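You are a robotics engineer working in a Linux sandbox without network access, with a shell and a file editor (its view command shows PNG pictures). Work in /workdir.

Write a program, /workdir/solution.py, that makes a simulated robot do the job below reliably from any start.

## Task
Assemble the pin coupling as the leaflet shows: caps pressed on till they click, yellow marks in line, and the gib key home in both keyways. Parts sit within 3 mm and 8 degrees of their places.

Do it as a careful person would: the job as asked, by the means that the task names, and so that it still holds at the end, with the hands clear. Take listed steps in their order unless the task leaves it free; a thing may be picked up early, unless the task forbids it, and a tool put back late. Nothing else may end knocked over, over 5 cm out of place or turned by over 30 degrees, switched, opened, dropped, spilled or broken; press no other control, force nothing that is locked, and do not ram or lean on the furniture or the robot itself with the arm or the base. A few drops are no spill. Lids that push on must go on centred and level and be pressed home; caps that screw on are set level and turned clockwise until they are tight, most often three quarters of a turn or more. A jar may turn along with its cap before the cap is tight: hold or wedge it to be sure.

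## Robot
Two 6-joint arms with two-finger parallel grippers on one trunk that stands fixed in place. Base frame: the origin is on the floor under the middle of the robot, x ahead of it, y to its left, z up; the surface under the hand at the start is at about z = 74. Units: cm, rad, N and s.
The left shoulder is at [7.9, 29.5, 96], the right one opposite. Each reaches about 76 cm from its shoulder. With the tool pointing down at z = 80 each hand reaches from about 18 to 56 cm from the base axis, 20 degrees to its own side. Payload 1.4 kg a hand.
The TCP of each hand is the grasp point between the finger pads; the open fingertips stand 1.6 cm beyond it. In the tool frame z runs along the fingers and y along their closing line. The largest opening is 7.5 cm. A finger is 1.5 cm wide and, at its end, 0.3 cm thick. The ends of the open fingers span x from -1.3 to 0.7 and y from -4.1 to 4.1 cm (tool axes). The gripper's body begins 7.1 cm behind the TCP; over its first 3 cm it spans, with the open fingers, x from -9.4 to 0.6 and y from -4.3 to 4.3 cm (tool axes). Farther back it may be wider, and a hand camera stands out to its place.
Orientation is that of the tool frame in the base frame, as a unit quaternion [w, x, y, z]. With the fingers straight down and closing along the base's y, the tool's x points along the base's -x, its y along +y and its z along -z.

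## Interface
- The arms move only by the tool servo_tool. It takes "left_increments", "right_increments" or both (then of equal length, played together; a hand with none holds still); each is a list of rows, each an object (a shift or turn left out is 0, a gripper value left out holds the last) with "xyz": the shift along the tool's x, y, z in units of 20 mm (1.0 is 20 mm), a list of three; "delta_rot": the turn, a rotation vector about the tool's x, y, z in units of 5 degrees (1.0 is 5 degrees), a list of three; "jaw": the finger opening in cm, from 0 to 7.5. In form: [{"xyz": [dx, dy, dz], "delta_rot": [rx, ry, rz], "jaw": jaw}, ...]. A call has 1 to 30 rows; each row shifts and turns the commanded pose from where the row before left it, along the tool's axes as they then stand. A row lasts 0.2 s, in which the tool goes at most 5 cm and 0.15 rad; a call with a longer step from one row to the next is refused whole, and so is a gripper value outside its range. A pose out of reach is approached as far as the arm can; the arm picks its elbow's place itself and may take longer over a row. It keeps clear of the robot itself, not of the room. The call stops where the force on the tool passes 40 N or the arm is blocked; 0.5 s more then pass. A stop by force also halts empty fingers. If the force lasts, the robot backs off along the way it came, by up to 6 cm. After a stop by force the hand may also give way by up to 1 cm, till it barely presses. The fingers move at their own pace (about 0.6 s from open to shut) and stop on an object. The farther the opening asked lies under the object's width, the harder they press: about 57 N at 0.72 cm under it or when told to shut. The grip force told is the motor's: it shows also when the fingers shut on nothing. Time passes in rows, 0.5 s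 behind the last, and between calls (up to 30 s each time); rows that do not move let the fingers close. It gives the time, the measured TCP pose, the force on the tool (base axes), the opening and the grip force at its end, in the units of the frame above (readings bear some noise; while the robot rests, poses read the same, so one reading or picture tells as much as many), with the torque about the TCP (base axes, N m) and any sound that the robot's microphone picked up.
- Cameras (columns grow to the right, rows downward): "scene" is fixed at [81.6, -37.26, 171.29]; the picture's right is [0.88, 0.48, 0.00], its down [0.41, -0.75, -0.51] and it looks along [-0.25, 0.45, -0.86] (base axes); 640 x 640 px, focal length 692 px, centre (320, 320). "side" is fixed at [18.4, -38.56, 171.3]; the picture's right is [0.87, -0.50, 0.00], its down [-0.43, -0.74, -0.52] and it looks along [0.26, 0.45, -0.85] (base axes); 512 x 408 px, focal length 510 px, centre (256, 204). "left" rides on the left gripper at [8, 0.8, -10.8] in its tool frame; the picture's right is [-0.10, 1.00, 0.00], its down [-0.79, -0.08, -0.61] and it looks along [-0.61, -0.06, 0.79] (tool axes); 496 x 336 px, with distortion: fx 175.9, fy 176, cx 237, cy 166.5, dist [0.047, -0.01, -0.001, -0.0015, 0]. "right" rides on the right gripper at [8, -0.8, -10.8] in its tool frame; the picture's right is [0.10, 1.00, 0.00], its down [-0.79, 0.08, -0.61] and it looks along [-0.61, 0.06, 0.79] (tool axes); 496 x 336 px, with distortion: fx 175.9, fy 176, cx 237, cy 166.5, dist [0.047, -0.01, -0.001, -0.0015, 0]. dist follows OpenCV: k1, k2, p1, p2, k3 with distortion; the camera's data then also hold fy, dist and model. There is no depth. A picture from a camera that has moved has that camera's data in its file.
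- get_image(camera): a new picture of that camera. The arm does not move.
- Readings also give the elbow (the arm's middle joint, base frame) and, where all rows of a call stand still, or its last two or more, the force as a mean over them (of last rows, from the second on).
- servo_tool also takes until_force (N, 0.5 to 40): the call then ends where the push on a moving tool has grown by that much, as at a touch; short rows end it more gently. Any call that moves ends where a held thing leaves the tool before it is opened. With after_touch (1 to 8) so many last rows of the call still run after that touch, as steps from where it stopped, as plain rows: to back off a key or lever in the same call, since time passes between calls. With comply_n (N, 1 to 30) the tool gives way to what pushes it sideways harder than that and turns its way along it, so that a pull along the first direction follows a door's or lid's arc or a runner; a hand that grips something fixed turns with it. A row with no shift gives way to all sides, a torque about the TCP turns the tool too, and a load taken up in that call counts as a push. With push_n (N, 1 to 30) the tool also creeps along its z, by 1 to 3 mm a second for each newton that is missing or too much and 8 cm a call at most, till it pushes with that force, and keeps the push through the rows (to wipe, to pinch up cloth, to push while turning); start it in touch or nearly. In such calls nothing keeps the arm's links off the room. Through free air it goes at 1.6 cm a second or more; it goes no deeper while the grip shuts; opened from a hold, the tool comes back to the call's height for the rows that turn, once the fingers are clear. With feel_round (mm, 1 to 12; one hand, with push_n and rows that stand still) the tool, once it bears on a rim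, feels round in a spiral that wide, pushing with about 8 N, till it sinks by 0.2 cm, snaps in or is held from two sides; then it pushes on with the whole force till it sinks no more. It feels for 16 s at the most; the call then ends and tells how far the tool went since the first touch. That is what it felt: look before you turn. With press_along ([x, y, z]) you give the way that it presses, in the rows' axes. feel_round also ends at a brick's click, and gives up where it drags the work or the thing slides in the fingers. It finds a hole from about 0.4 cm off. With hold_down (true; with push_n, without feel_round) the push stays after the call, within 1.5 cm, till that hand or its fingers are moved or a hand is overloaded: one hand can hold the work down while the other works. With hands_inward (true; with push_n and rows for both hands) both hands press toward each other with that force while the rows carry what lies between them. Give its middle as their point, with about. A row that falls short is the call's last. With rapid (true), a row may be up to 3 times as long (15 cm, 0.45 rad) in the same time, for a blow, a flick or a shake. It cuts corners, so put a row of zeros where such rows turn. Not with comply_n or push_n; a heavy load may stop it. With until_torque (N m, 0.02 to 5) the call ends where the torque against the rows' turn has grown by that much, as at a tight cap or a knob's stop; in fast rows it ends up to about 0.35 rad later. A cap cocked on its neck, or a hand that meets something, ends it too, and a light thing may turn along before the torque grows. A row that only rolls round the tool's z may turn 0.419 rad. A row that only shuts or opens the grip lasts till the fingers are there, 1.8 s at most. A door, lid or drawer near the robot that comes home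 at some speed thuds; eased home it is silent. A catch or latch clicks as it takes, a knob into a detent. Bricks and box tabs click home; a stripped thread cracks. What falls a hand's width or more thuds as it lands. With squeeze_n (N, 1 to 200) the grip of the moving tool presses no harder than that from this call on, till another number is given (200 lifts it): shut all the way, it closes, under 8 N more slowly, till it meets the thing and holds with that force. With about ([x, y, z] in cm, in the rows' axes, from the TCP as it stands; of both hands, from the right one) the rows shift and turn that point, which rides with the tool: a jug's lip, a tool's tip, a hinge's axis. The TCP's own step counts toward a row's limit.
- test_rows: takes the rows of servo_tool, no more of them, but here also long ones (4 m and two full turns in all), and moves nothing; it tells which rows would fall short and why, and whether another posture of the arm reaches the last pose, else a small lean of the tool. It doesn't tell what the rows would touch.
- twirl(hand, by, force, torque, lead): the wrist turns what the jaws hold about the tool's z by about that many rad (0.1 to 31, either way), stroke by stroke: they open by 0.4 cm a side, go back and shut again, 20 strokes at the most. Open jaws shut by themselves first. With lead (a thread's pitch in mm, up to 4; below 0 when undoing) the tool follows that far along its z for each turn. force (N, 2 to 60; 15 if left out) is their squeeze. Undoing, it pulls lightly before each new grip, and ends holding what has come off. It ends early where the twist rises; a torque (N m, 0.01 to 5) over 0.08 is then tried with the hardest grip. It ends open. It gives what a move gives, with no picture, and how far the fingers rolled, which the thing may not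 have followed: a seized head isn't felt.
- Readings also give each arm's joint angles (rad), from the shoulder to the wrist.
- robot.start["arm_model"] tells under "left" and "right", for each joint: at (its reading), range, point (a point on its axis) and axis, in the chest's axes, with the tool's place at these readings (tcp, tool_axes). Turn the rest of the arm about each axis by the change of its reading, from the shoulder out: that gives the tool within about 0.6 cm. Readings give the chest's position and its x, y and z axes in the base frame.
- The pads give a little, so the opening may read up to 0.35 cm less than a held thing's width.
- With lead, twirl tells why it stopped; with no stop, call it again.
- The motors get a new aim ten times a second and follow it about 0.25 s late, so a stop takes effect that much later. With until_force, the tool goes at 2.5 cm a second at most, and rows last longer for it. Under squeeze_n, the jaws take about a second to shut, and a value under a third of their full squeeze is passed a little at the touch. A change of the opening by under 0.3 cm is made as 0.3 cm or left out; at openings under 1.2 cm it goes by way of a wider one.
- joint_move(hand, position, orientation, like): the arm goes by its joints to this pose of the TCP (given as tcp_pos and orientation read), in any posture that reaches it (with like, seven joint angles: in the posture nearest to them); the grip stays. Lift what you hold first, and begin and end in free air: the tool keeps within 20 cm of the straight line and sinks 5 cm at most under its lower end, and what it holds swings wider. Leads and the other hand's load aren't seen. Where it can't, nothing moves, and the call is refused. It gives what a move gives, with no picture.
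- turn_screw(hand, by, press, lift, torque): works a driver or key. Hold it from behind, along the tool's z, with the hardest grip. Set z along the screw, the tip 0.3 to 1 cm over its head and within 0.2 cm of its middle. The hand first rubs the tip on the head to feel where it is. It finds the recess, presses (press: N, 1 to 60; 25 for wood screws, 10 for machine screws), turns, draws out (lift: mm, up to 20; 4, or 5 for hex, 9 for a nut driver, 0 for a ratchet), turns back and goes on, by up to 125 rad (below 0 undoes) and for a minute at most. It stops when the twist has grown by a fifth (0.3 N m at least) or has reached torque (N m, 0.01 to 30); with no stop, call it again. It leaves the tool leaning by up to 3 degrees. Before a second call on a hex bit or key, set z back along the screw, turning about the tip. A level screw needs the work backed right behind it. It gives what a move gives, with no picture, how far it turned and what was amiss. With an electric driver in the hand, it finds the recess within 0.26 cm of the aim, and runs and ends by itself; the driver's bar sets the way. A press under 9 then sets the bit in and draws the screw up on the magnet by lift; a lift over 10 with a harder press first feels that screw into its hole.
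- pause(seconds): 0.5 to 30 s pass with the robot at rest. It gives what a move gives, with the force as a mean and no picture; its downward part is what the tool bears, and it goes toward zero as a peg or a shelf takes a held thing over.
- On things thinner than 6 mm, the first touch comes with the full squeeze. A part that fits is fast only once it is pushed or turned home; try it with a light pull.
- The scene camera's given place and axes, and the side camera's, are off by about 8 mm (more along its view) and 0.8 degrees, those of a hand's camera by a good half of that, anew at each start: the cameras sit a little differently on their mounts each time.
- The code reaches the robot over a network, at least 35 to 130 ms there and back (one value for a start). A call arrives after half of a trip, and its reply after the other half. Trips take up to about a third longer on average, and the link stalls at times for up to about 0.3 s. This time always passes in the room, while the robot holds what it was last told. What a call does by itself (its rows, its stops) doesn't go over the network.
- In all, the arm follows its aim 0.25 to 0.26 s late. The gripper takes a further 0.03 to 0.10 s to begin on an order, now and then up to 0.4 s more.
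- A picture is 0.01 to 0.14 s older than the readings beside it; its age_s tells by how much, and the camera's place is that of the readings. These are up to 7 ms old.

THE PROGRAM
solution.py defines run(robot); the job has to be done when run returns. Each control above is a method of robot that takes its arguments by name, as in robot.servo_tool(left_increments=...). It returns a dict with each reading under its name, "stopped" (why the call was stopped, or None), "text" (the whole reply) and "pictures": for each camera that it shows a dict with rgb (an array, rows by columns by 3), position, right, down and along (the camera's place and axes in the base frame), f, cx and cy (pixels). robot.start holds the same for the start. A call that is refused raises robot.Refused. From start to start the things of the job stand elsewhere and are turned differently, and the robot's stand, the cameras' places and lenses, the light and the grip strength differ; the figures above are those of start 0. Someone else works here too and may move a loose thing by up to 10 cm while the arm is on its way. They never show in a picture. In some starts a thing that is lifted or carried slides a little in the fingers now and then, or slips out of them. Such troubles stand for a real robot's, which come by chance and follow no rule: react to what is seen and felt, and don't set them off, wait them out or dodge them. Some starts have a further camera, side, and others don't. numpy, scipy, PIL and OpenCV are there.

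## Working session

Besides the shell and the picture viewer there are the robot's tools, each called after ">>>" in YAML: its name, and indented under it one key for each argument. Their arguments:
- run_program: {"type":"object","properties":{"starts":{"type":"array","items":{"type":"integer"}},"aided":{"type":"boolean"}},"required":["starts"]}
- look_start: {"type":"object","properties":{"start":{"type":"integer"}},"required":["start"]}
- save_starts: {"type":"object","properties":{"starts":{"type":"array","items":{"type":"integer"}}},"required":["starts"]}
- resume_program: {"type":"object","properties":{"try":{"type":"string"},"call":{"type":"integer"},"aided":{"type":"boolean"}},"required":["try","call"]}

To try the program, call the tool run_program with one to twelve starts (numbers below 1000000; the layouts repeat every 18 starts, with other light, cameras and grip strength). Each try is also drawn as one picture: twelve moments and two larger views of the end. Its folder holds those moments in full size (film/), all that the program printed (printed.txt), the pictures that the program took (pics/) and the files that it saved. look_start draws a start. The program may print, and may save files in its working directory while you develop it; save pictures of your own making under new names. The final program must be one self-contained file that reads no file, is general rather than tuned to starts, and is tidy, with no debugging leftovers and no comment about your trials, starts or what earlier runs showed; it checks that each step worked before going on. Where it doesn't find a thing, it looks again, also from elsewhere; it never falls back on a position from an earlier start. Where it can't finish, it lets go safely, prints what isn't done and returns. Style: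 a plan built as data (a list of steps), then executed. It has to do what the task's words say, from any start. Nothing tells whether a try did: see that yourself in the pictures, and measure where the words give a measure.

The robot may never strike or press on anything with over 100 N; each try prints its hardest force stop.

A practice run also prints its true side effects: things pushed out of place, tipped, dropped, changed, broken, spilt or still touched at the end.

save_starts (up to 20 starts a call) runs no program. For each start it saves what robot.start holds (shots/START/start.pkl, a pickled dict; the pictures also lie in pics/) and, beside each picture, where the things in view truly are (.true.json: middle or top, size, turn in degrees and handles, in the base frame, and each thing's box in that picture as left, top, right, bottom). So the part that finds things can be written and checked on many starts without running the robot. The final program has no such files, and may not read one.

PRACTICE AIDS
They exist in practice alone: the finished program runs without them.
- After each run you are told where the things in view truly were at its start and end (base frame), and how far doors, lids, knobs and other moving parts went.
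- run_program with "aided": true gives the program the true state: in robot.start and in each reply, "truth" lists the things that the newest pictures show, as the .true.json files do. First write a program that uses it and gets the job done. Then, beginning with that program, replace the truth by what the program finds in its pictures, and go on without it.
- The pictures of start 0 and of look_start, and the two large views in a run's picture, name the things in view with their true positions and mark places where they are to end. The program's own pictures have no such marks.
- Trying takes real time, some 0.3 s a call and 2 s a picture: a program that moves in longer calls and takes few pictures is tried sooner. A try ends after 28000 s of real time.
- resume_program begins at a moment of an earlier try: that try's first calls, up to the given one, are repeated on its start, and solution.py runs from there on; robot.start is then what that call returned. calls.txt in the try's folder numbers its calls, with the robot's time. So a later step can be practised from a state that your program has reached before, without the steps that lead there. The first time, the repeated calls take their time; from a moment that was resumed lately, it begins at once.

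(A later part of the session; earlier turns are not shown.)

```bash
cd /workdir && wc -l p/*.py && cat p/72_search.py
```

```text
    20 p/00_head.py
   101 p/10_geo.py
    78 p/20_kin.py
   198 p/30_shape.py
   199 p/40_parts.py
   264 p/50_view.py
   249 p/60_belief.py
   180 p/70_scene.py
   474 p/72_search.py
   127 p/74_room.py
   248 p/76_grips.py
   150 p/80_motion.py
   187 p/84_lookout.py
   332 p/88_work.py
    55 p/90_plan.py
  2862 total


# ---------------------------------------------------------------- finding things

NOTHING = 0.0, None, None, None
SNUG = spread_of(0.1, 0.1, 0.1, 1, 1, 1)
LEAST_FILL = 0.2
CLOSE_WORTH = 1.5     # of closeness against merit, in telling one pose of a part from another
THIN_WORTH = 0.3      # the merit that the thin key gains by fitting into the outline of any other grey part
TURNS = np.radians(np.arange(0, 360, 4))
SPINS = [spun(rad(angle)) for angle in range(0, 360, 15)]
GRID = np.stack(np.meshgrid(np.arange(10, 110), np.arange(-90, 90), TABLE, indexing="ij"), -1)[:, :, 0]


def best_match(plan, inner, outer, yaws):
    """How well and where on a map of the GRID one box stands out from a larger one; each has a middle x and half sizes."""
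    x, y = np.mgrid[-30:31, -30:31].astype(np.float32)
    found = []
    for yaw in np.radians(yaws):
        u, v = x * math.cos(yaw) + y * math.sin(yaw), y * math.cos(yaw) - x * math.sin(yaw)
        under, around = (ramp(length - abs(u - at), -0.5, 0.5) * ramp(width - abs(v), -0.5, 0.5) for at, length, width in (inner, outer))
        around -= under
        match = cv2.filter2D(plan, -1, under / under.sum() - around / around.sum(), borderType=cv2.BORDER_CONSTANT)
        found.append((match.max(), pose(GRID[np.unravel_index(match.argmax(), match.shape)], turn(yaw * Z))))
    return max(found, key=first)


def resting(kind, middle, ground, *angles):
    """The pose of a thing on the ground with its middle over a point, at a roll, tilt and yaw in degrees."""
    R = Rotation.from_euler("zyz", angles, degrees=True).as_matrix()
    return pose(np.r_[(middle - R @ kind.shape.middle)[:2], ground - (kind.shape.corners @ R[2]).min()], R)


def is_upright(T):
    return T[2, 2] > math.cos(rad(28))


def lies_flat(kind, T):
    return min(abs(deg(angle_between(T[:3, 2], Z)) - abs(tilt)) for tilt in kind.rests) < 0.6


def rarity(kind, T):
    """The merit by which a pose has to be better than an upright one to be taken instead."""
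    return 0.06 * (T[2, 2] < 0.99) + 0.1 * (not lies_flat(kind, T))


@dataclass(eq=False)
class Seat:
    """A place for a part: a pose in a parent frame."""
    parent: Frame
    local: np.ndarray
    rims: tuple = ()       # how high over its place the part is at each rim that it passes on its way in
    bite: float = 0.0      # and when it has caught, so that it may be pressed
    force: float = 0.0     # with which it has to be pressed home
    clicks: bool = False
    lean: float = 0.0      # by which the part has room to lean in it

    @property
    def T(self):
        return self.parent.T @ self.local if self.parent else self.local

    @property
    def depth(self):
        return max(self.rims, default=0.0)

    def over(self, height):
        return self.T @ pose(height * Z) if self.rims else shifted(self.T, height * Z)

    def turned(self, angle):
        return replace(self, local=self.local @ spun(angle))

    def leant(self, share=1.0):
        """The place of a part that leans back by a share of its room. Leaning forward, the key is hard to grip."""
        pivot = pose(self.depth / 2 * Z)
        return replace(self, local=self.local @ pivot @ pose(R=turn(share * self.lean * X)) @ inv(pivot))

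    def leanings(self):
        return [self.leant(share) for share in ((1, 0, -1) if self.lean else (0,))]

    def heights(self):
        """The places of a part that has stuck on its way in, as it can't where it has room to lean."""
        return [replace(self, local=self.local @ pose(height * Z), rims=(max(self.depth - height, 0.0),))
                for height in np.arange(0.4, self.depth + 0.1, 0.2) if not self.lean]


def sockets_for(scene, kind, but=None):
    """The free places in the racks where such a part can stand."""
    seats = [Seat(rack, pose((x, 0, z)), (depth,), depth - 0.3, lean=rad(leans[kind.name]))
             for rack in scene.all(*RACKS) for x, z, depth, leans in rack.kind.sockets if kind.name in leans]
    return [seat for seat in seats if set(scene.near(carry(seat.T, kind.shape.middle), 1.5)) <= {but}]


def keyway_scores(view, shaft, blockers):
    """For each of the TURNS of a shaft that was fitted in a picture, how much of its keyway then shows."""
    T = view.shown(view.seen[shaft])
    T = T @ spun(-azimuth(T[:3, 0]))
    plain, scores = view.outline(PLAIN_SHAFT, T, blockers, 0.7), np.zeros(len(TURNS))
    top = plain.points[:, 2] > 6.1
    for i, angle in enumerate(TURNS if top.sum() >= 8 else ()):
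        line = view.outline(KEYWAY, T @ spun(angle), blockers, 0.8)
        if len(line.uv):
            own = ((cdist(line.uv, plain.uv) > 1.5) | (abs(line.normals @ plain.normals.T) < 0.8)).all(1)
            scores[i] = 0.8 * (view.support(line) - 0.25) @ (own * np.where(line.points[:, 2] > 6.19, 1, 0.1))
        rim, gap = view.support(plain)[top], unit(plain.points[top, :2]) @ spun(angle)[:2, 1] > 0.955
        scores[i] += 0.7 * (rim.mean() - rim[gap]).sum()
    return scores


class Volume:
    """The space round a point over some ground: how surely pictures show a part's colour there, and the room that it has."""

    def __init__(self, search, kind, point, ground):
        self.kind, self.point, self.ground, self.step = kind, point, ground, 0.07 * (1 + kind.shape.radius)
        self.corner = np.r_[point[:2] - 22 * self.step, ground - 0.3]
        grid = self.corner + self.step * np.moveaxis(np.mgrid[:45, :45, :24], 0, -1)
        self.votes = search.votes(kind, grid.reshape(-1, 45, 3)).reshape(grid.shape[:3])
        self.gaps = search.gaps(grid.reshape(-1, 3)).reshape(grid.shape[:3])
        self.points = np.vstack([kind.shape.skin, kind.shape.core[:len(kind.shape.skin)]]) - kind.shape.middle

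    def fill(self, middles, turns, leaning=False):
        """How well the part fills what the pictures show, up to 1, for some places of its middle and turns."""
        at = np.moveaxis(middles[:, None] + self.points @ turns.transpose(0, 2, 1) - self.corner, -1, 0) / self.step
        gap = map_coordinates(self.gaps, at, order=1, cval=4).min(1)
        return map_coordinates(self.votes, at, order=1, cval=-1).mean(1) - np.maximum(-0.1 - gap, 0) - leaning * np.maximum(gap, 0)

    def placed(self, rows):
        """The middles and turns for rows of x, y, roll, tilt and yaw."""
        turns = Rotation.from_euler("zyz", rows[:, 2:], degrees=True).as_matrix()
        return np.c_[rows[:, :2], self.ground + ((self.kind.shape.middle - self.kind.shape.corners) @ turns[:, 2].T).max(0)], turns

    def climb(self, start, spread, tries):
        """The row about a start that fills best."""
        rng, fine = np.random.default_rng(0), np.minimum(spread, (0.5, 0.5, 0, 12, 25))
        rows = start + rng.normal(size=(tries, 5)) * spread
        for share in (0.6, 0.35, 0.2, 0.1, 0):
            best = rows[np.argsort(-self.fill(*self.placed(rows), spread[3] > 0))[:12]]
            rows = np.vstack([best, np.repeat(best, 12, 0) + share * fine * rng.normal(size=(144, 5))])
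        return best[0]

    def poses(self):
        """The best poses for each way to rest or to lean, with either end ahead."""
        kind, wide = self.kind, 0.4 * self.kind.shape.radius + 0.2
        for roll, tilt, leaning in product(kind.rolls, kind.rests, (0, 1) if self.gaps[11:-11, 11:-11, 3:].min() < 0.5 else (0,)):
            rows = [self.climb(np.r_[self.point[:2], roll, tilt, 0], (wide, wide, 0, 20 * leaning, 180 * bool(tilt % 180 or leaning)), 1200)]
            if tilt % 180 and not kind.two_way:
                other_end = np.r_[rows[0][:3], 180 - rows[0][3] if leaning else tilt, rows[0][4] + 180]
                rows.append(self.climb(other_end, (0.4, 0.4, 0, 8 * leaning, 8), 200))
            for middle, R in zip(*self.placed(np.array(rows))):
                yield pose(middle - R @ kind.shape.middle, R)


class Search:
    """Finds what is missing from the scene in some pictures. A thing that is in question counts as missing."""

    def __init__(self, scene, views, in_question=None):
        self.scene, self.thing, self.masks = scene, in_question, {}
        self.views = [view for view in views if not view.amiss] or views

    @property
    def known(self):
        return [thing for thing in self.scene.things if thing is not self.thing]

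    def blockers(self, view, kind, T):
        return self.scene.blockers(view, kind.shape, T, self.thing)

    def gaps(self, points):
        """How far each of some points is from the known things."""
        middle = points.mean(0)
        reach = norm(points - middle, axis=1).max() + 4
        return np.min([np.full(len(points), 4.0)] + [thing.kind.shape.distance(carry(inv(thing.T), points))
                      for thing in self.known if norm(thing.middle - middle) < thing.kind.shape.radius + reach], axis=0)

    def can_rest(self, kind, T):
        """Whether such a thing at T is on the table, keeps out of the known things, and has one to lean on if it leans.
        What seems to lie along the leaflet's foot is that foot's edge."""
        core = carry(T, kind.shape.core)
        if not is_upright(T) and any(LEAFLET.shape.distance(carry(inv(sheet.T), core)).max() < 2 for sheet in self.scene.all(LEAFLET)):
            return False
        return self.scene.inland(core.mean(0)) > 1 and -0.3 < self.gaps(core).min() < (math.inf if lies_flat(kind, T) else 0.9)

    def cover(self, view, things, robot=False):
        """The mask of some things, and of the robot."""
        key = view, robot, self.scene.belief.stamp, *things
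        if key not in self.masks:
            placed = [(thing.kind.shape, thing.T) for thing in things] + view.robot_shapes() * robot
            self.masks = dict(list(self.masks.items())[-60:] + [(key, view.paint(placed, 2) * np.int16(ONE))])
        return self.masks[key]

    def unexplained(self, view, uv):
        """How surely some pixels show something that isn't known yet."""
        return view.read(view.colours["any"], uv) * (1 - view.read(self.cover(view, self.scene.things, True), uv))

    def alike(self, view, kind):
        """The mask of the known things on which a kind's colour shows."""
        return self.cover(view, [thing for thing in self.known if kind.colour in thing.kind.shows])

    def votes(self, kind, points):
        """How surely the nearest pictures show an unknown thing of a kind's colour at some rows of points, from -1 to 1."""
        middle, votes = points.mean((0, 1)), np.zeros(points.shape[:2])
        views = sorted((view for view in self.views if view.shows(view.pixels(middle))), key=lambda view: -view.scale(middle))[:6]
        for view in views:
            uv, reach = view.pixels(points), norm(points - middle, axis=2).max()
            vote = (2 * view.read(view.colours[kind.colour], uv) - 1) * (1 - view.read(self.alike(view, kind), uv)) * view.shows(uv)
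            behind = view.read(self.cover(view, self.known, True), uv) * vote != 0
            vote[behind] *= view.sees(points[behind], [(shape, T) for shape, T in self.scene.placed(self.thing) + view.robot_shapes()
                                                       if shape.may_hide(T, view.eye, middle, reach)])
            votes += vote * view.scale(middle) / sum(view.scale(middle) for view in views)
        return votes

    def spots(self, view, colour, covers, thinnest, thickest):
        """The middles of patches of a colour, beside some things, whose half widths lie in a range."""
        mask = (view.colours[colour] - self.cover(view, covers, True) > ONE / 2).astype(np.uint8)
        _, labels, stats, _ = cv2.connectedComponentsWithStats(1 - mask, connectivity=4)
        depth = cv2.distanceTransform(mask | (stats[labels, 4] < 300), cv2.DIST_L2, 5)
        depth = cv2.GaussianBlur(depth, (0, 0), 0.8)
        uv = np.argwhere((depth >= cv2.dilate(depth, np.ones((7, 7)))) & (depth > 1))[:, ::-1]
        found, around = [], np.linspace(0, 2 * math.pi, 24, endpoint=False)
        for u, v in sorted(uv, key=lambda at: -depth[at[1], at[0]]):
            p = view.on_plane((u, v), TABLE + 1)[0]
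            half = depth[v, u] / view.scale(p)
            rim = (u, v) + (2 * depth[v, u] + 3) * np.c_[np.cos(around), np.sin(around)]
            if (self.scene.inland(p) > 0 and thinnest < half < thickest
                    and view.read(view.colours[colour], rim).min() < 0.3
                    and all(math.hypot(u - a, v - b) > 2.5 * depth[b, a] for a, b in found)):
                found.append((u, v))
                yield np.array([u, v], float), half

    def merit(self, view, kind, T, fit=None):
        """How well a picture bears out such a thing at T, from about 0 to 2, and how much that counts."""
        shape, shown = kind.shape, view.shown(fit) if fit else T
        blockers = self.blockers(view, kind, T)
        line = view.outline(shape, T, blockers, 2.0, shown)
        core = view.pixels(carry(shown, shape.core[view.sees(carry(T, shape.core), blockers)]))
        if len(line.uv) < 8 or len(core) < 15:
            return 0.0, 0.0
        share = {name: view.read(colour, core).mean() for name, colour in view.colours.items()}
        fill = ramp(max(share["any"], share["dull"] * (kind is KEY)), 0.1, 0.7) * ramp(share[kind.colour], 0.05, 0.35)
        hull = cv2.convexHull(view.pixels(carry(shown, shape.corners)).astype(np.float32))[:, 0]
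        rim = np.vstack([hull + s * (np.roll(hull, 1, 0) - hull) for s in (0.17, 0.5, 0.83)])
        lengths = np.tile(norm(np.roll(hull, 1, 0) - hull, axis=1), 3)
        out = np.tile(unit(hull - np.roll(hull, 1, 0))[:, ::-1] * (1, -1), (3, 1))
        halo = self.unexplained(view, rim + 3 * out) @ lengths / lengths.sum()
        if kind.colour == "grey":
            warmth, around = (view.read(view.colours["warmth"], uv) for uv in (core, rim + 4 * out))
            warmer = ramp(np.median(warmth) - max(np.percentile(around, 35), -0.04), 0.04, 0.13)
            fill = max(fill, warmer * ramp(share["any"] - share["grey"], 0.5, 0.1)) * ramp(3 * share["red"] + share["tan"], 0.7, 0.3)
        edges = min(view.agreement(line, blur=0.6) / shape.contrast, 1.05)
        merit = edges + fill * (1 - view.read(self.alike(view, kind), core).mean() * ramp(edges, 0.42, 0.2)) - halo
        if kind.mark and view.sees(carry(T, [kind.mark]), blockers)[0]:
            merit += 0.5 * (view.read(view.colours["tan"], view.pixels(carry(shown, kind.mark) + np.c_[disc(0.3, 0.3), np.zeros(5)])).max() - 1)
        for z, up, holed in kind.ends:
            face = np.vstack([0.55 * unit(disc(1.5, 1)[[0, 1, 2, 3, 5, 6, 7, 8]]), disc(0.25, 0.125)]) @ np.eye(2, 3) + z * Z
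            wide = up * unit(carry(inv(shown), view.eye) - z * Z)[2] * view.scale(T[:3, 3])
            if wide > 2 and view.sees(carry(T, face), blockers).all():
                ring, middle = np.split(view.read(view.tones, view.pixels(carry(shown, face)))[:, 0], [8])
                merit -= 0.55 * ramp(wide, 2, 4.5) * abs(ramp(1 - middle.min() / np.median(ring), 0.18, 0.42) - holed)
        return merit, line.share * len(core) / len(shape.core) * min(view.scale(T[:3, 3]) / 6, 2) ** 2

    def joint_merit(self, kind, T):
        """The mean merit of a pose in all pictures."""
        merits = []
        for view in self.views:
            line = view.outline(kind.shape, T, self.blockers(view, kind, T), 2.5)
            at = view.sweep(T, line, spread_of(0.12, 0.12, 0.12, 0, 0, 0))[0] if len(line.uv) >= 8 else None
            merits.append((0.0, 0.0) if at is None else self.merit(view, kind, at))
        merits, weights = np.array(merits).T
        return merits @ weights / (weights.sum() + 0.03)

    def fitted(self, kind, T, spread, source=None):
        """The mean merit and closeness of a thing fitted near T in each picture, and its pose in the best picture with
        that picture. If T was found in one of them, the other cameras may be off from that one."""
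        found = [(0.03, 0.0, 0.0, T, None)]
        for view in self.views:
            apart = 2 * spread_in(inv(T) @ source.frame.T, source.frame.doubt(view.frame)) if source else 0
            fit = view.fit(kind.shape, T, spread + apart, self.blockers(view, kind, T))
            if fit:
                merit, weight = self.merit(view, kind, fit.T, fit)
                found.append((weight, merit, view.closeness(fit.line), fit.T, view))
        weights, merits, closeness = np.array([entry[:3] for entry in found]).T
        return merits @ weights / weights.sum(), closeness @ weights / weights.sum(), *found[np.argmax(weights * merits)][3:]

    def guesses(self, view, kind, uv, tilt, roll=0):
        """The poses of such a thing, resting at a tilt and roll, whose edges suit a spot best."""
        ranked, height = [], carry(resting(kind, np.zeros(3), 0, roll, tilt, 0), kind.shape.middle)[2]
        for ground in self.scene.grounds(view, uv, height) if kind.holds else [TABLE]:
            for yaw in range(0, 360, 10 if kind.mark else 20) if tilt % 180 or kind.mark else [0]:
                T = resting(kind, view.on_plane(uv, ground + height)[0], ground, roll, tilt, yaw)
                line = view.outline(kind.shape, T, self.blockers(view, kind, T), 3.0)
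                if len(line.uv) >= 6:
                    T, score = view.sweep(T, line, level_spread(T, 0.25 * kind.shape.radius + 0.2, 0))
                    ranked.append((score * line.share ** 0.3, T))
        fits = [view.fit(kind.shape, T, level_spread(T, 0.4, 6), self.blockers(view, kind, T))
                for _, T in sorted(ranked, key=first)[-8 if kind.mark else -3:]]
        rated = [(self.merit(view, kind, fit.T, fit)[0], fit.T) for fit in fits if fit and self.can_rest(kind, fit.T)]
        return [T for merit, T in rated if merit > max([DOUBTFUL_MERIT] + [other - 0.2 for other, _ in rated])]

    def standing(self, view, kind, uv):
        """The upright pose for a spot that all pictures bear out best: their merit, the kind, the pose and the picture."""
        return max([(self.fitted(kind, T, SNUG, view)[0], kind, T, view) for T in self.guesses(view, kind, uv, 0)],
                   key=first, default=NOTHING)

    def anyhow(self, view, kind, uv, rivals):
        """A list of the same for a part that may also lie or lean, with some rival poses and their pictures."""
        rays = {ground: np.array([view.on_plane(uv + disc(2, 2), ground + height) for height in (0.2, 0.5, 0.9, 1.4)])
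                for ground in self.scene.grounds(view, uv, 0.6)}
        volumes = [Volume(self, kind, ray.mean((0, 1)), ground) for ground, ray in rays.items() if np.max(self.votes(kind, ray)) > LEAST_FILL]

        def fill(T):
            return max(volume.fill(carry(T, [kind.shape.middle]), T[None, :3, :3])[0] for volume in volumes)

        poses = [T for volume in volumes for T in volume.poses() if self.can_rest(kind, T) and fill(T) > LEAST_FILL]
        if not poses:
            return []
        fullest = max(poses, key=fill)
        middle, sources = carry(fullest, kind.shape.middle), sorted(self.views, key=lambda other: -self.merit(other, kind, fullest)[1])[:3]
        poses = [(T, sources[0]) for T in poses] + [(T, source) for source, tilt, roll in product(sources, kind.rests, kind.rolls) if tilt
                                                    for T in self.guesses(source, kind, source.pixels(middle), tilt, roll)]
        poses = rivals + [entry for entry in poses if fill(entry[0]) > fill(fullest) - 0.2]
        merits, closeness = np.array([self.fitted(kind, T, SNUG, source)[:2] for T, source in poses]).T
        merits += CLOSE_WORTH * closeness + [min(fill(T) - fill(fullest), 0) - rarity(kind, T) for T, _ in poses]
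        return [(merit - CLOSE_WORTH * closeness[merits.argmax()], kind, *entry) for merit, entry in zip(merits, poses)]

    def centred(self, kind, point):
        """The middle of what shows a kind's colour round a point."""
        offsets = disc(2.4, 0.2) @ np.eye(2, 3)
        weights = (np.maximum(self.votes(kind, point + offsets[None])[0], 0) + 1e-3) * np.exp(-(offsets ** 2).sum(1) / 3)
        return point + weights @ offsets / weights.sum()

    def explain(self, view, uv, kinds):
        """Adds the thing that accounts best for a spot, if one does, and returns it. Unless that is sure, more is tried."""
        uprights = [kind for kind in kinds if 0 in kind.rests]
        best = merit, kind, T, _ = max([NOTHING] + [self.standing(view, kind, uv) for kind in uprights], key=first)
        if DOUBTFUL_MERIT < merit < SURE_MERIT:
            for other in sorted((other for other in self.views if other is not view), key=lambda other: self.merit(other, kind, T)[1])[-2:]:
                best = max([best] + [self.standing(other, each, other.pixels(carry(T, kind.shape.middle))) for each in uprights], key=first)
        unsure = best[0] < SURE_MERIT or best[1] is CENTRING or self.scene.upset
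        found = [entry for kind in kinds if unsure and not kind.mark for entry in self.anyhow(view, kind, uv, [best[2:]] * (kind is best[1]))]
        merit, kind, T, view = max(found + [best] * all(entry[1] is not best[1] for entry in found),
                                   key=lambda entry: entry[0] - THIN_WORTH * (entry[1] is KEY and entry[0] < SURE_MERIT))
        denied = kind and any(norm(carry(T, kind.shape.middle) - point) < 1.5 for point in self.scene.empty)
        if kind and merit > (FAIR_MERIT if denied else LEAST_MERIT if is_upright(T) else DOUBTFUL_MERIT):
            thing = self.admit(kind, T, level_spread(T, 1.5, 6, *(() if lies_flat(kind, T) else (7, 0.25))), merit, view)
            thing.checked = not self.scene.upset and all(entry[2][2, 2] > 0.99 for entry in found if entry[0] > merit - 0.2)
            return thing
        return None

    def admit(self, kind, T, spread, merit, source=None):
        """Adds a thing. One that lies is held to where it was found, since its highlights would draw a loose fit aside."""
        thing = self.scene.add(kind, T, spread)
        thing.merit = merit
        if not is_upright(T):
            found = level_spread(T, 1 / source.scale(thing.middle), 3, 2, 0.12)
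            self.scene.belief.absorb(thing.rates_from(source.frame), np.linalg.inv(found), np.zeros(6))
        for view in sorted(self.views, key=lambda other: other is not source):
            self.scene.sight(view, thing, level_spread(T, 0.1, 6) if view is source else None)
        return thing

    def find(self, kinds, thinnest, thickest, colour="any"):
        """Looks for some kinds of things on the table or, by their colour, also on other things."""
        for view in self.views if self.scene.lacks(kinds) else ():
            def covers():
                return [thing for thing in self.scene.things if colour in ("any", *thing.kind.shows)]

            for uv, half in list(self.spots(view, colour, covers(), thinnest, thickest)):
                if self.scene.lacks(kinds) and view.read(self.cover(view, covers(), True), uv + disc(4, 1)).mean() < 0.8:
                    patch = uv + disc(math.ceil(half * view.scale(view.on_plane(uv, TABLE)[0])), 1)
                    self.explain(view, uv, [kind for kind in kinds if view.read(view.colours[kind.colour], patch).mean() > 0.25])

    def find_table(self):
        """Finds the table's ends, and the leaflet as the place of its size where no picture shows the table."""
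        bare = np.zeros(GRID.shape[:2], np.float32)
        for view in self.views:
            uv = view.pixels(GRID)
            bare = np.maximum(bare, view.shows(uv) * (1 - view.read(view.colours["any"], uv)))
        top = cv2.morphologyEx(np.uint8(bare > 0.8), cv2.MORPH_OPEN, np.ones((3, 3))) > 0
        wide = GRID[0, top.sum(0) > 12, 1]
        self.scene.ends, self.scene.bare = (wide.min() + 1, wide.max() - 1), GRID[bare > 0.8]
        self.scene.edge = cv2.convexHull(np.float32(GRID[top][:, :2]))
        match, T = best_match(-bare, (6, 6, 21.2), (4.5, 7.5, 24), range(-99, 100, 3))
        if match > 0.5:
            self.admit(LEAFLET, T, level_spread(T, 1.5, 2), SURE_MERIT)

    def wood_map(self):
        """For each point of the GRID, how surely the pictures show unknown wood just over it, from -1 to 1."""
        votes, weights = 0.0, 1.0
        for view in self.views:
            uv = view.pixels(GRID + 1.1 * Z)
            free = view.shows(uv) * (1 - view.read(self.cover(view, self.scene.things, True), uv))
            weight = free * (view.f[0] / norm(GRID - view.eye, axis=-1)) ** 2
            votes, weights = votes + weight * (2 * view.read(view.colours["tan"], uv) - 1), weights + weight
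        return (votes / weights).astype(np.float32)

    def find_racks(self):
        """Finds where the missing racks stand, and then which is which."""
        kinds, places = self.scene.lacks(RACKS), []
        for rack in self.scene.all(*kinds):
            self.scene.forget(rack)
        plan = self.wood_map()
        for _ in kinds:
            match, T = best_match(plan, (0, 9.5, 2.4), (0, 12.5, 4.0), range(0, 180, 3))
            plan[(abs(carry(inv(T), GRID)[..., :2]) < (10.5, 3.2)).all(-1)] = 0
            places += [T] * bool(match > 0.6)
        fits = [{kind: max((self.fitted(kind, T @ V, level_spread(T, 0.6, 3)) for V in (pose(), spun(math.pi))), key=first) for kind in kinds}
                for T in places]
        order = max(permutations(kinds, len(places)), key=lambda order: sum(fit[kind][0] for fit, kind in zip(fits, order)))
        for fit, kind in zip(fits, order):
            merit, _, T, view = fit[kind]
            if merit > GOOD_MERIT:
                rack = self.admit(kind, T, level_spread(T, 0.6, 2), merit, view)
                if kind is KEY_RACK and self.hollowness(rack, kind.sockets[0][0]) > self.hollowness(rack, -kind.sockets[0][0]):
                    rack.rebase(spun(math.pi))

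    def hollowness(self, rack, x):
        """How much darker than its surroundings a wide hole would be at a place along a rack."""
        ring, shades = np.array([spin[:3, 0] for spin in SPINS]), []
        points = np.vstack([0.8 * ring, 1.45 * ring]) + (x, 0, rack.kind.shape.corners[:, 2].max())
        for view in self.views:
            if rack in view.seen and view.sees(carry(rack.T, points), self.scene.blockers(view, rack.kind.shape, rack.T, rack)).all():
                inside, around = np.split(view.read(view.tones, view.pixels(carry(view.shown(view.seen[rack]), points)))[:, 0], 2)
                shades.append(1 - np.median(inside) / np.median(around))
        return np.median(shades) if shades else 0.25

    def best_of(self, kind, places):
        return max([(self.joint_merit(kind, place.T), place) for place in places], key=first, default=(0.0, None))

    def find_at(self, kind, choices):
        """Looks for parts of a kind, for one in each of some lists of places."""
        for merit, place in sorted((self.best_of(kind, places) for places in choices), key=first, reverse=True):
            spread = (0.25, 12, 2 + deg(place.lean) / 6, 0.03) if kind is KEY else (0.25, 3, 0.15, 0.03)
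            if merit > DOUBTFUL_MERIT and self.scene.lacks([kind]):
                merit, _, T, view = self.fitted(kind, place.T, level_spread(place.T, *spread))
                if merit > GOOD_MERIT:
                    thing = self.admit(kind, T, level_spread(T, *spread), merit, view)
                    thing.depth, thing.checked = place.depth, True
                    if place.parent.kind in RACKS and not kind.keyed:
                        thing.reset(place.local, level_spread(place.T, 0.06, *spread[1:]), place.parent)

    def find_in_racks(self, kind):
        sockets = [socket for socket in sockets_for(self.scene, kind) if not socket.lean or self.joint_merit(kind, socket.T) > 0.35]
        turns = TURNS[::4] if kind.keyed else [0]
        self.find_at(kind, [[place for angle in turns for place in socket.turned(angle).leanings()] for socket in sockets])

    def worth(self):
        """The mean merit in the pictures of the thing in question, and how much that counts."""
        thing = self.thing
        merits, weights = np.array([self.merit(view, thing.kind, thing.T, view.seen.get(thing)) for view in self.views]).T
        return merits @ weights / (weights.sum() + 1e-6), weights.sum()

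    def review(self, things):
        """Forgets those of some things that the pictures show not to be there."""
        for thing in things:
            merit, weight = Search(self.scene, self.views, thing).worth()
            if weight > 0.3 and merit < POOR_MERIT:
                self.scene.forget(thing)
            elif weight > 0.3:
                thing.merit = merit

    def find_all(self):
        self.review([thing for thing in self.scene.things if thing.state == "loose" or thing.kind in RACKS])
        for kind, seat in self.scene.begun:
            if self.scene.lacks([kind]) and not set(self.scene.near(carry(seat.T, kind.shape.middle), 2.5)) & set(self.scene.all(kind)):
                self.find_at(kind, [[seat] + seat.heights()])
        self.find([BASE, UPPER], 2, 9)
        if not self.scene.all(LEAFLET):
            self.find_table()
        self.find_racks()
        for kind in self.scene.lacks(PARTS):
            self.find_in_racks(kind)
        self.scene.weed()
        self.find([SHAFT, CENTRING, PIN, BUFFER, CAP, *self.scene.lacks([WASHER, KEY])], 0.2, 2)
        for kind in PARTS[1:]:
            self.find([kind], 0.25, 2, kind.colour)
        self.review([thing for thing in self.scene.things if thing.state == "loose" and not thing.is_sure])
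        self.scene.weed()
```

```bash
cd /workdir && cat p/84_lookout.py
```

```text
# ---------------------------------------------------------------- looking round

SURVEY = ((0, 0), (10, 18), (8, 40), (-8, 40), (-10, 20), (-24, 18))     # from the lower half, to each hand's own side
WIDE = ((50, 27), (42, 30), (60, 25), (35, 34), (70, 24))     # a camera's dip in degrees and its distance
CLOSE = ((50, 16), (40, 18), (60, 17), (45, 21), (72, 18), (60, 23), (32, 24))
CAMERA_DIP = rad(52.4)     # of a hand's camera with the fingers straight down
SURE_RATE = 0.55
LEAST_EXPOSURE = 0.4     # of a part in a picture that is to tell whether it is there


def way_of(bearing, dip):
    return np.array([math.cos(bearing) * math.cos(dip), math.sin(bearing) * math.cos(dip), -math.sin(dip)])


def looking_at(hand, point, bearing, dip, distance, over, aside):
    """The tool's pose whose camera sees a point along a bearing and dip, that far off the line to the fingers."""
    R = attitude(bearing + aside, CAMERA_DIP + over - dip)
    return pose(point - distance * way_of(bearing, dip) - R @ hand.camera.local[:3, 3], R)


def viewpoint(room, hand, point, bearing, ways):
    """A free pose from which a hand's camera sees a point along a bearing, or None."""
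    for aside, (dip, distance) in product(np.radians([0, 30, -30]), ways):
        T = looking_at(hand, point, bearing, rad(dip), distance, rad(20), aside)
        if hand.leeway_at(angles_of(hand.side, T)) > 0.08 and room.hand_gap(T, 7.5) > 2:
            return T
    return None


class Lookout:
    """Takes the cameras to where they see what is needed."""

    def __init__(self, scene, motion):
        self.scene, self.motion = scene, motion
        self.fixed = [name for name in scene.cameras if name not in scene.hands]

    def first_look(self):
        pictures = self.scene.robot.start["pictures"]
        views = [self.scene.picture(name, pictures[name]) for name in self.fixed + list(self.scene.hands) if name in pictures]
        Search(self.scene, views).find([BASE, UPPER], 2, 9)

    def go(self, hand, T):
        """Takes an empty hand to a viewpoint. Returns whether it got there."""
        if T is None or hand.held:
            return False
        try:
            self.motion.travel(hand, T, jaw=7.5)
        except Trouble:
            return False
        return True

    @contextmanager
    def album(self):
        """A list for pictures that are kept for a while."""
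        kept = []
        try:
            yield kept
        finally:
            for view in kept:
                self.scene.belief.drop(view.frame)

    def search(self, stops, swing=0.0):
        """Looks at some points, each with a hand, and brings the scene up to date."""
        scene = self.scene
        with self.album() as kept:
            kept += [scene.look(name, keep=True) for name in scene.hands if scene.lost]
            scene.lost.clear()
            for hand, point in stops:
                if self.go(hand, viewpoint(Room(scene), hand, point, azimuth(point - root_of(hand.side)) + swing, WIDE)):
                    kept.append(scene.look(hand.name, *scene.near(point, 15), keep=True))
            self.motion.park_both()
            Search(scene, [scene.look(name, *scene.things) for name in self.fixed] + kept).find_all()

    def survey(self, swing=0.0):
        x, y = self.scene.all(BASE)[0].T[:2, 3] if self.scene.all(BASE) else (50, 0)
        self.search([(hand, np.array([x + dx, y + dy * hand.side, TABLE + 2]))
                     for hand in self.scene.hands.values() for dx, dy in SURVEY], swing)

    def seek_lost(self):
        if self.scene.lost:
            self.search(list(product(self.scene.hands.values(), self.scene.lost)))

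    def confirm(self, hand, thing, doubt=0.0):
        """Looks at a part that a hand has come to, and at what stands round it; all may be off by some doubt."""
        scene = self.scene
        near = [other for other in scene.near(thing.middle, 9) if other.state == "loose"]
        for other in near + scene.racks_under(thing):
            if not other.parent:
                other.loosen(level_spread(other.T, doubt, (20 if other.kind is KEY else 4) * doubt, 0, 0.1 * doubt))
        view = scene.look(hand.name, thing, *near)
        rate = view.seen[thing].rate if thing in view.seen else 0.0
        shows = thing.kind.shape.exposure(thing.T, view.eye, scene.placed(thing)) > LEAST_EXPOSURE
        if shows and rate < SURE_RATE and ((not rate and is_upright(thing.T)) or Search(scene, [view], thing).worth()[0] < GOOD_MERIT):
            scene.lose(thing)
            raise Trouble(f"the {thing.kind.name} isn't where it was")
        return view

    def circle(self, thing, point, *bearings):
        """Brings a camera close to a point of a part again and again, along bearings as new as can be. Yields its hand."""
        room, others, taken, places = Room(self.scene), self.scene.placed(thing), list(bearings), []
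        for bearing in np.radians(np.arange(0, 360, 30)):
            ways = sorted(CLOSE, key=lambda way: -round(4 * thing.kind.shape.exposure(thing.T, point - way[1] * way_of(bearing, rad(way[0])), others)))
            poses = [(hand, viewpoint(room, hand, point, bearing, ways)) for hand in self.scene.hands.values()]
            places += [(hand, bearing, T, thing.kind.shape.exposure(thing.T, (T @ hand.camera.local)[:3, 3], others))
                       for hand, T in poses if T is not None]

        def worth(place):
            hand, bearing, T, exposure = place
            return exposure * (0.2 + min([1.8] + [abs(wrap(bearing - other)) for other in taken])) - 0.01 * norm((T - hand.T)[:3, 3])

        while places:
            places.sort(key=worth)
            hand, bearing, T, _ = places.pop()
            if self.go(hand, T):
                taken.append(bearing)
                yield hand

    def inspect(self, thing):
        """Looks closely at a part from three sides and finds anew what it is and how it rests, if it is there."""
        scene, point, found = self.scene, thing.middle, thing
        with self.album() as kept:
            kept += [scene.look(hand.name, keep=True) for hand in islice(self.circle(thing, point), 3)]
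            if kept:
                scene.forget(thing)
                kinds = [kind for kind in scene.lacks(PARTS) if kind.colour in thing.kind.shows]
                search = Search(scene, kept)
                found = search.explain(search.views[0], search.views[0].pixels(search.centred(thing.kind, point)), kinds)
        if found:
            found.checked = True
        else:
            scene.empty.append(point)
        scene.weed()

    def check(self, kind):
        """Inspects the parts of a kind of which it isn't sure how they rest, the likeliest first."""
        while True:
            things = [thing for thing in self.scene.all(kind) if thing.state == "loose" and not thing.checked]
            if not things:
                return
            self.inspect(max(things, key=lambda thing: thing.merit))

    def find_keyway(self, shaft):
        """Looks at a standing shaft from several sides until its keyway shows clearly."""
        scores = np.zeros(len(TURNS))
        for hand in islice(self.circle(shaft, carry(shaft.T, (0, 0, 5.5))), 5):
            view = self.confirm(hand, shaft, 0.5)
            scores += keyway_scores(view, shaft, self.scene.blockers(view, SHAFT.shape, shaft.T, shaft))
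            if scores.max() > scores[abs(wrap(TURNS - TURNS[scores.argmax()])) > rad(25)].max() + 6:
                break
        off = wrap(TURNS[scores.argmax()] - azimuth(shaft.T[:3, 0]))
        if not shaft.turn_known or abs(off) > rad(12):
            shaft.rebase(spun(off))
            shaft.loosen(spread_of(0, 0, 0, 0, 0, 5))
        shaft.turn_known = True

    def watch(self, hand, tool, then):
        """Brings the other hand's camera to where it sees the held part from another side, with the tool at a pose."""
        other, room, part = self.motion.other(hand), Room(self.scene), hand.held
        P, balls = tool @ part.local, balls_at(hand, hand.T, tool, then)
        point = carry(P, part.kind.shape.middle)
        ray = unit(point - (tool @ hand.camera.local)[:3, 3])
        blockers = [(hand.shape, tool), (arm_shape(hand.side, angles_of(hand.side, tool)), pose())] + self.scene.placed(part)

        def worth(eye):
            return part.kind.shape.exposure(P, eye, blockers) * (1.05 - (unit(point - eye) @ ray) ** 2)

        ways = [(worth(point - 22 * way_of(bearing, dip)), bearing, dip)
                for bearing in np.radians(np.arange(0, 360, 15)) for dip in np.radians([20, 32, 45, 60])]
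        options = sorted([(score / distance, bearing, dip, distance) for score, bearing, dip in ways
                          for distance in (17, 20, 24, 29, 35)], reverse=True)
        eye, (right, down, along) = other.camera.T[:3, 3], carry(inv(other.camera.T), point)
        blockers.append((other.shape, other.T))
        present = (abs(right) < along and -0.7 * along < down < 0.2 * along) * worth(eye) / norm(point - eye)
        for score, bearing, dip, distance in options:
            if 0.7 * score <= present:
                return
            for over, aside in np.radians([(12, 35), (12, -35), (24, 0), (24, 25), (24, -25), (0, 42), (0, -42)]):
                T = looking_at(other, point, bearing, dip, distance, over, aside)
                if (other.leeway_at(angles_of(other.side, T)) > 0.08 and balls_gap(balls_at(other, T), balls) > ARM_GAP + 1
                        and fingertips(T) > SAFE_HEIGHT - 1 and room.hand_gap(T, other.width) > TRAVEL_GAP):
                    way = find_way(room, other, hand, T, other.width)
                    if way:
                        self.motion.play(other, way)
                        return
                    break
```

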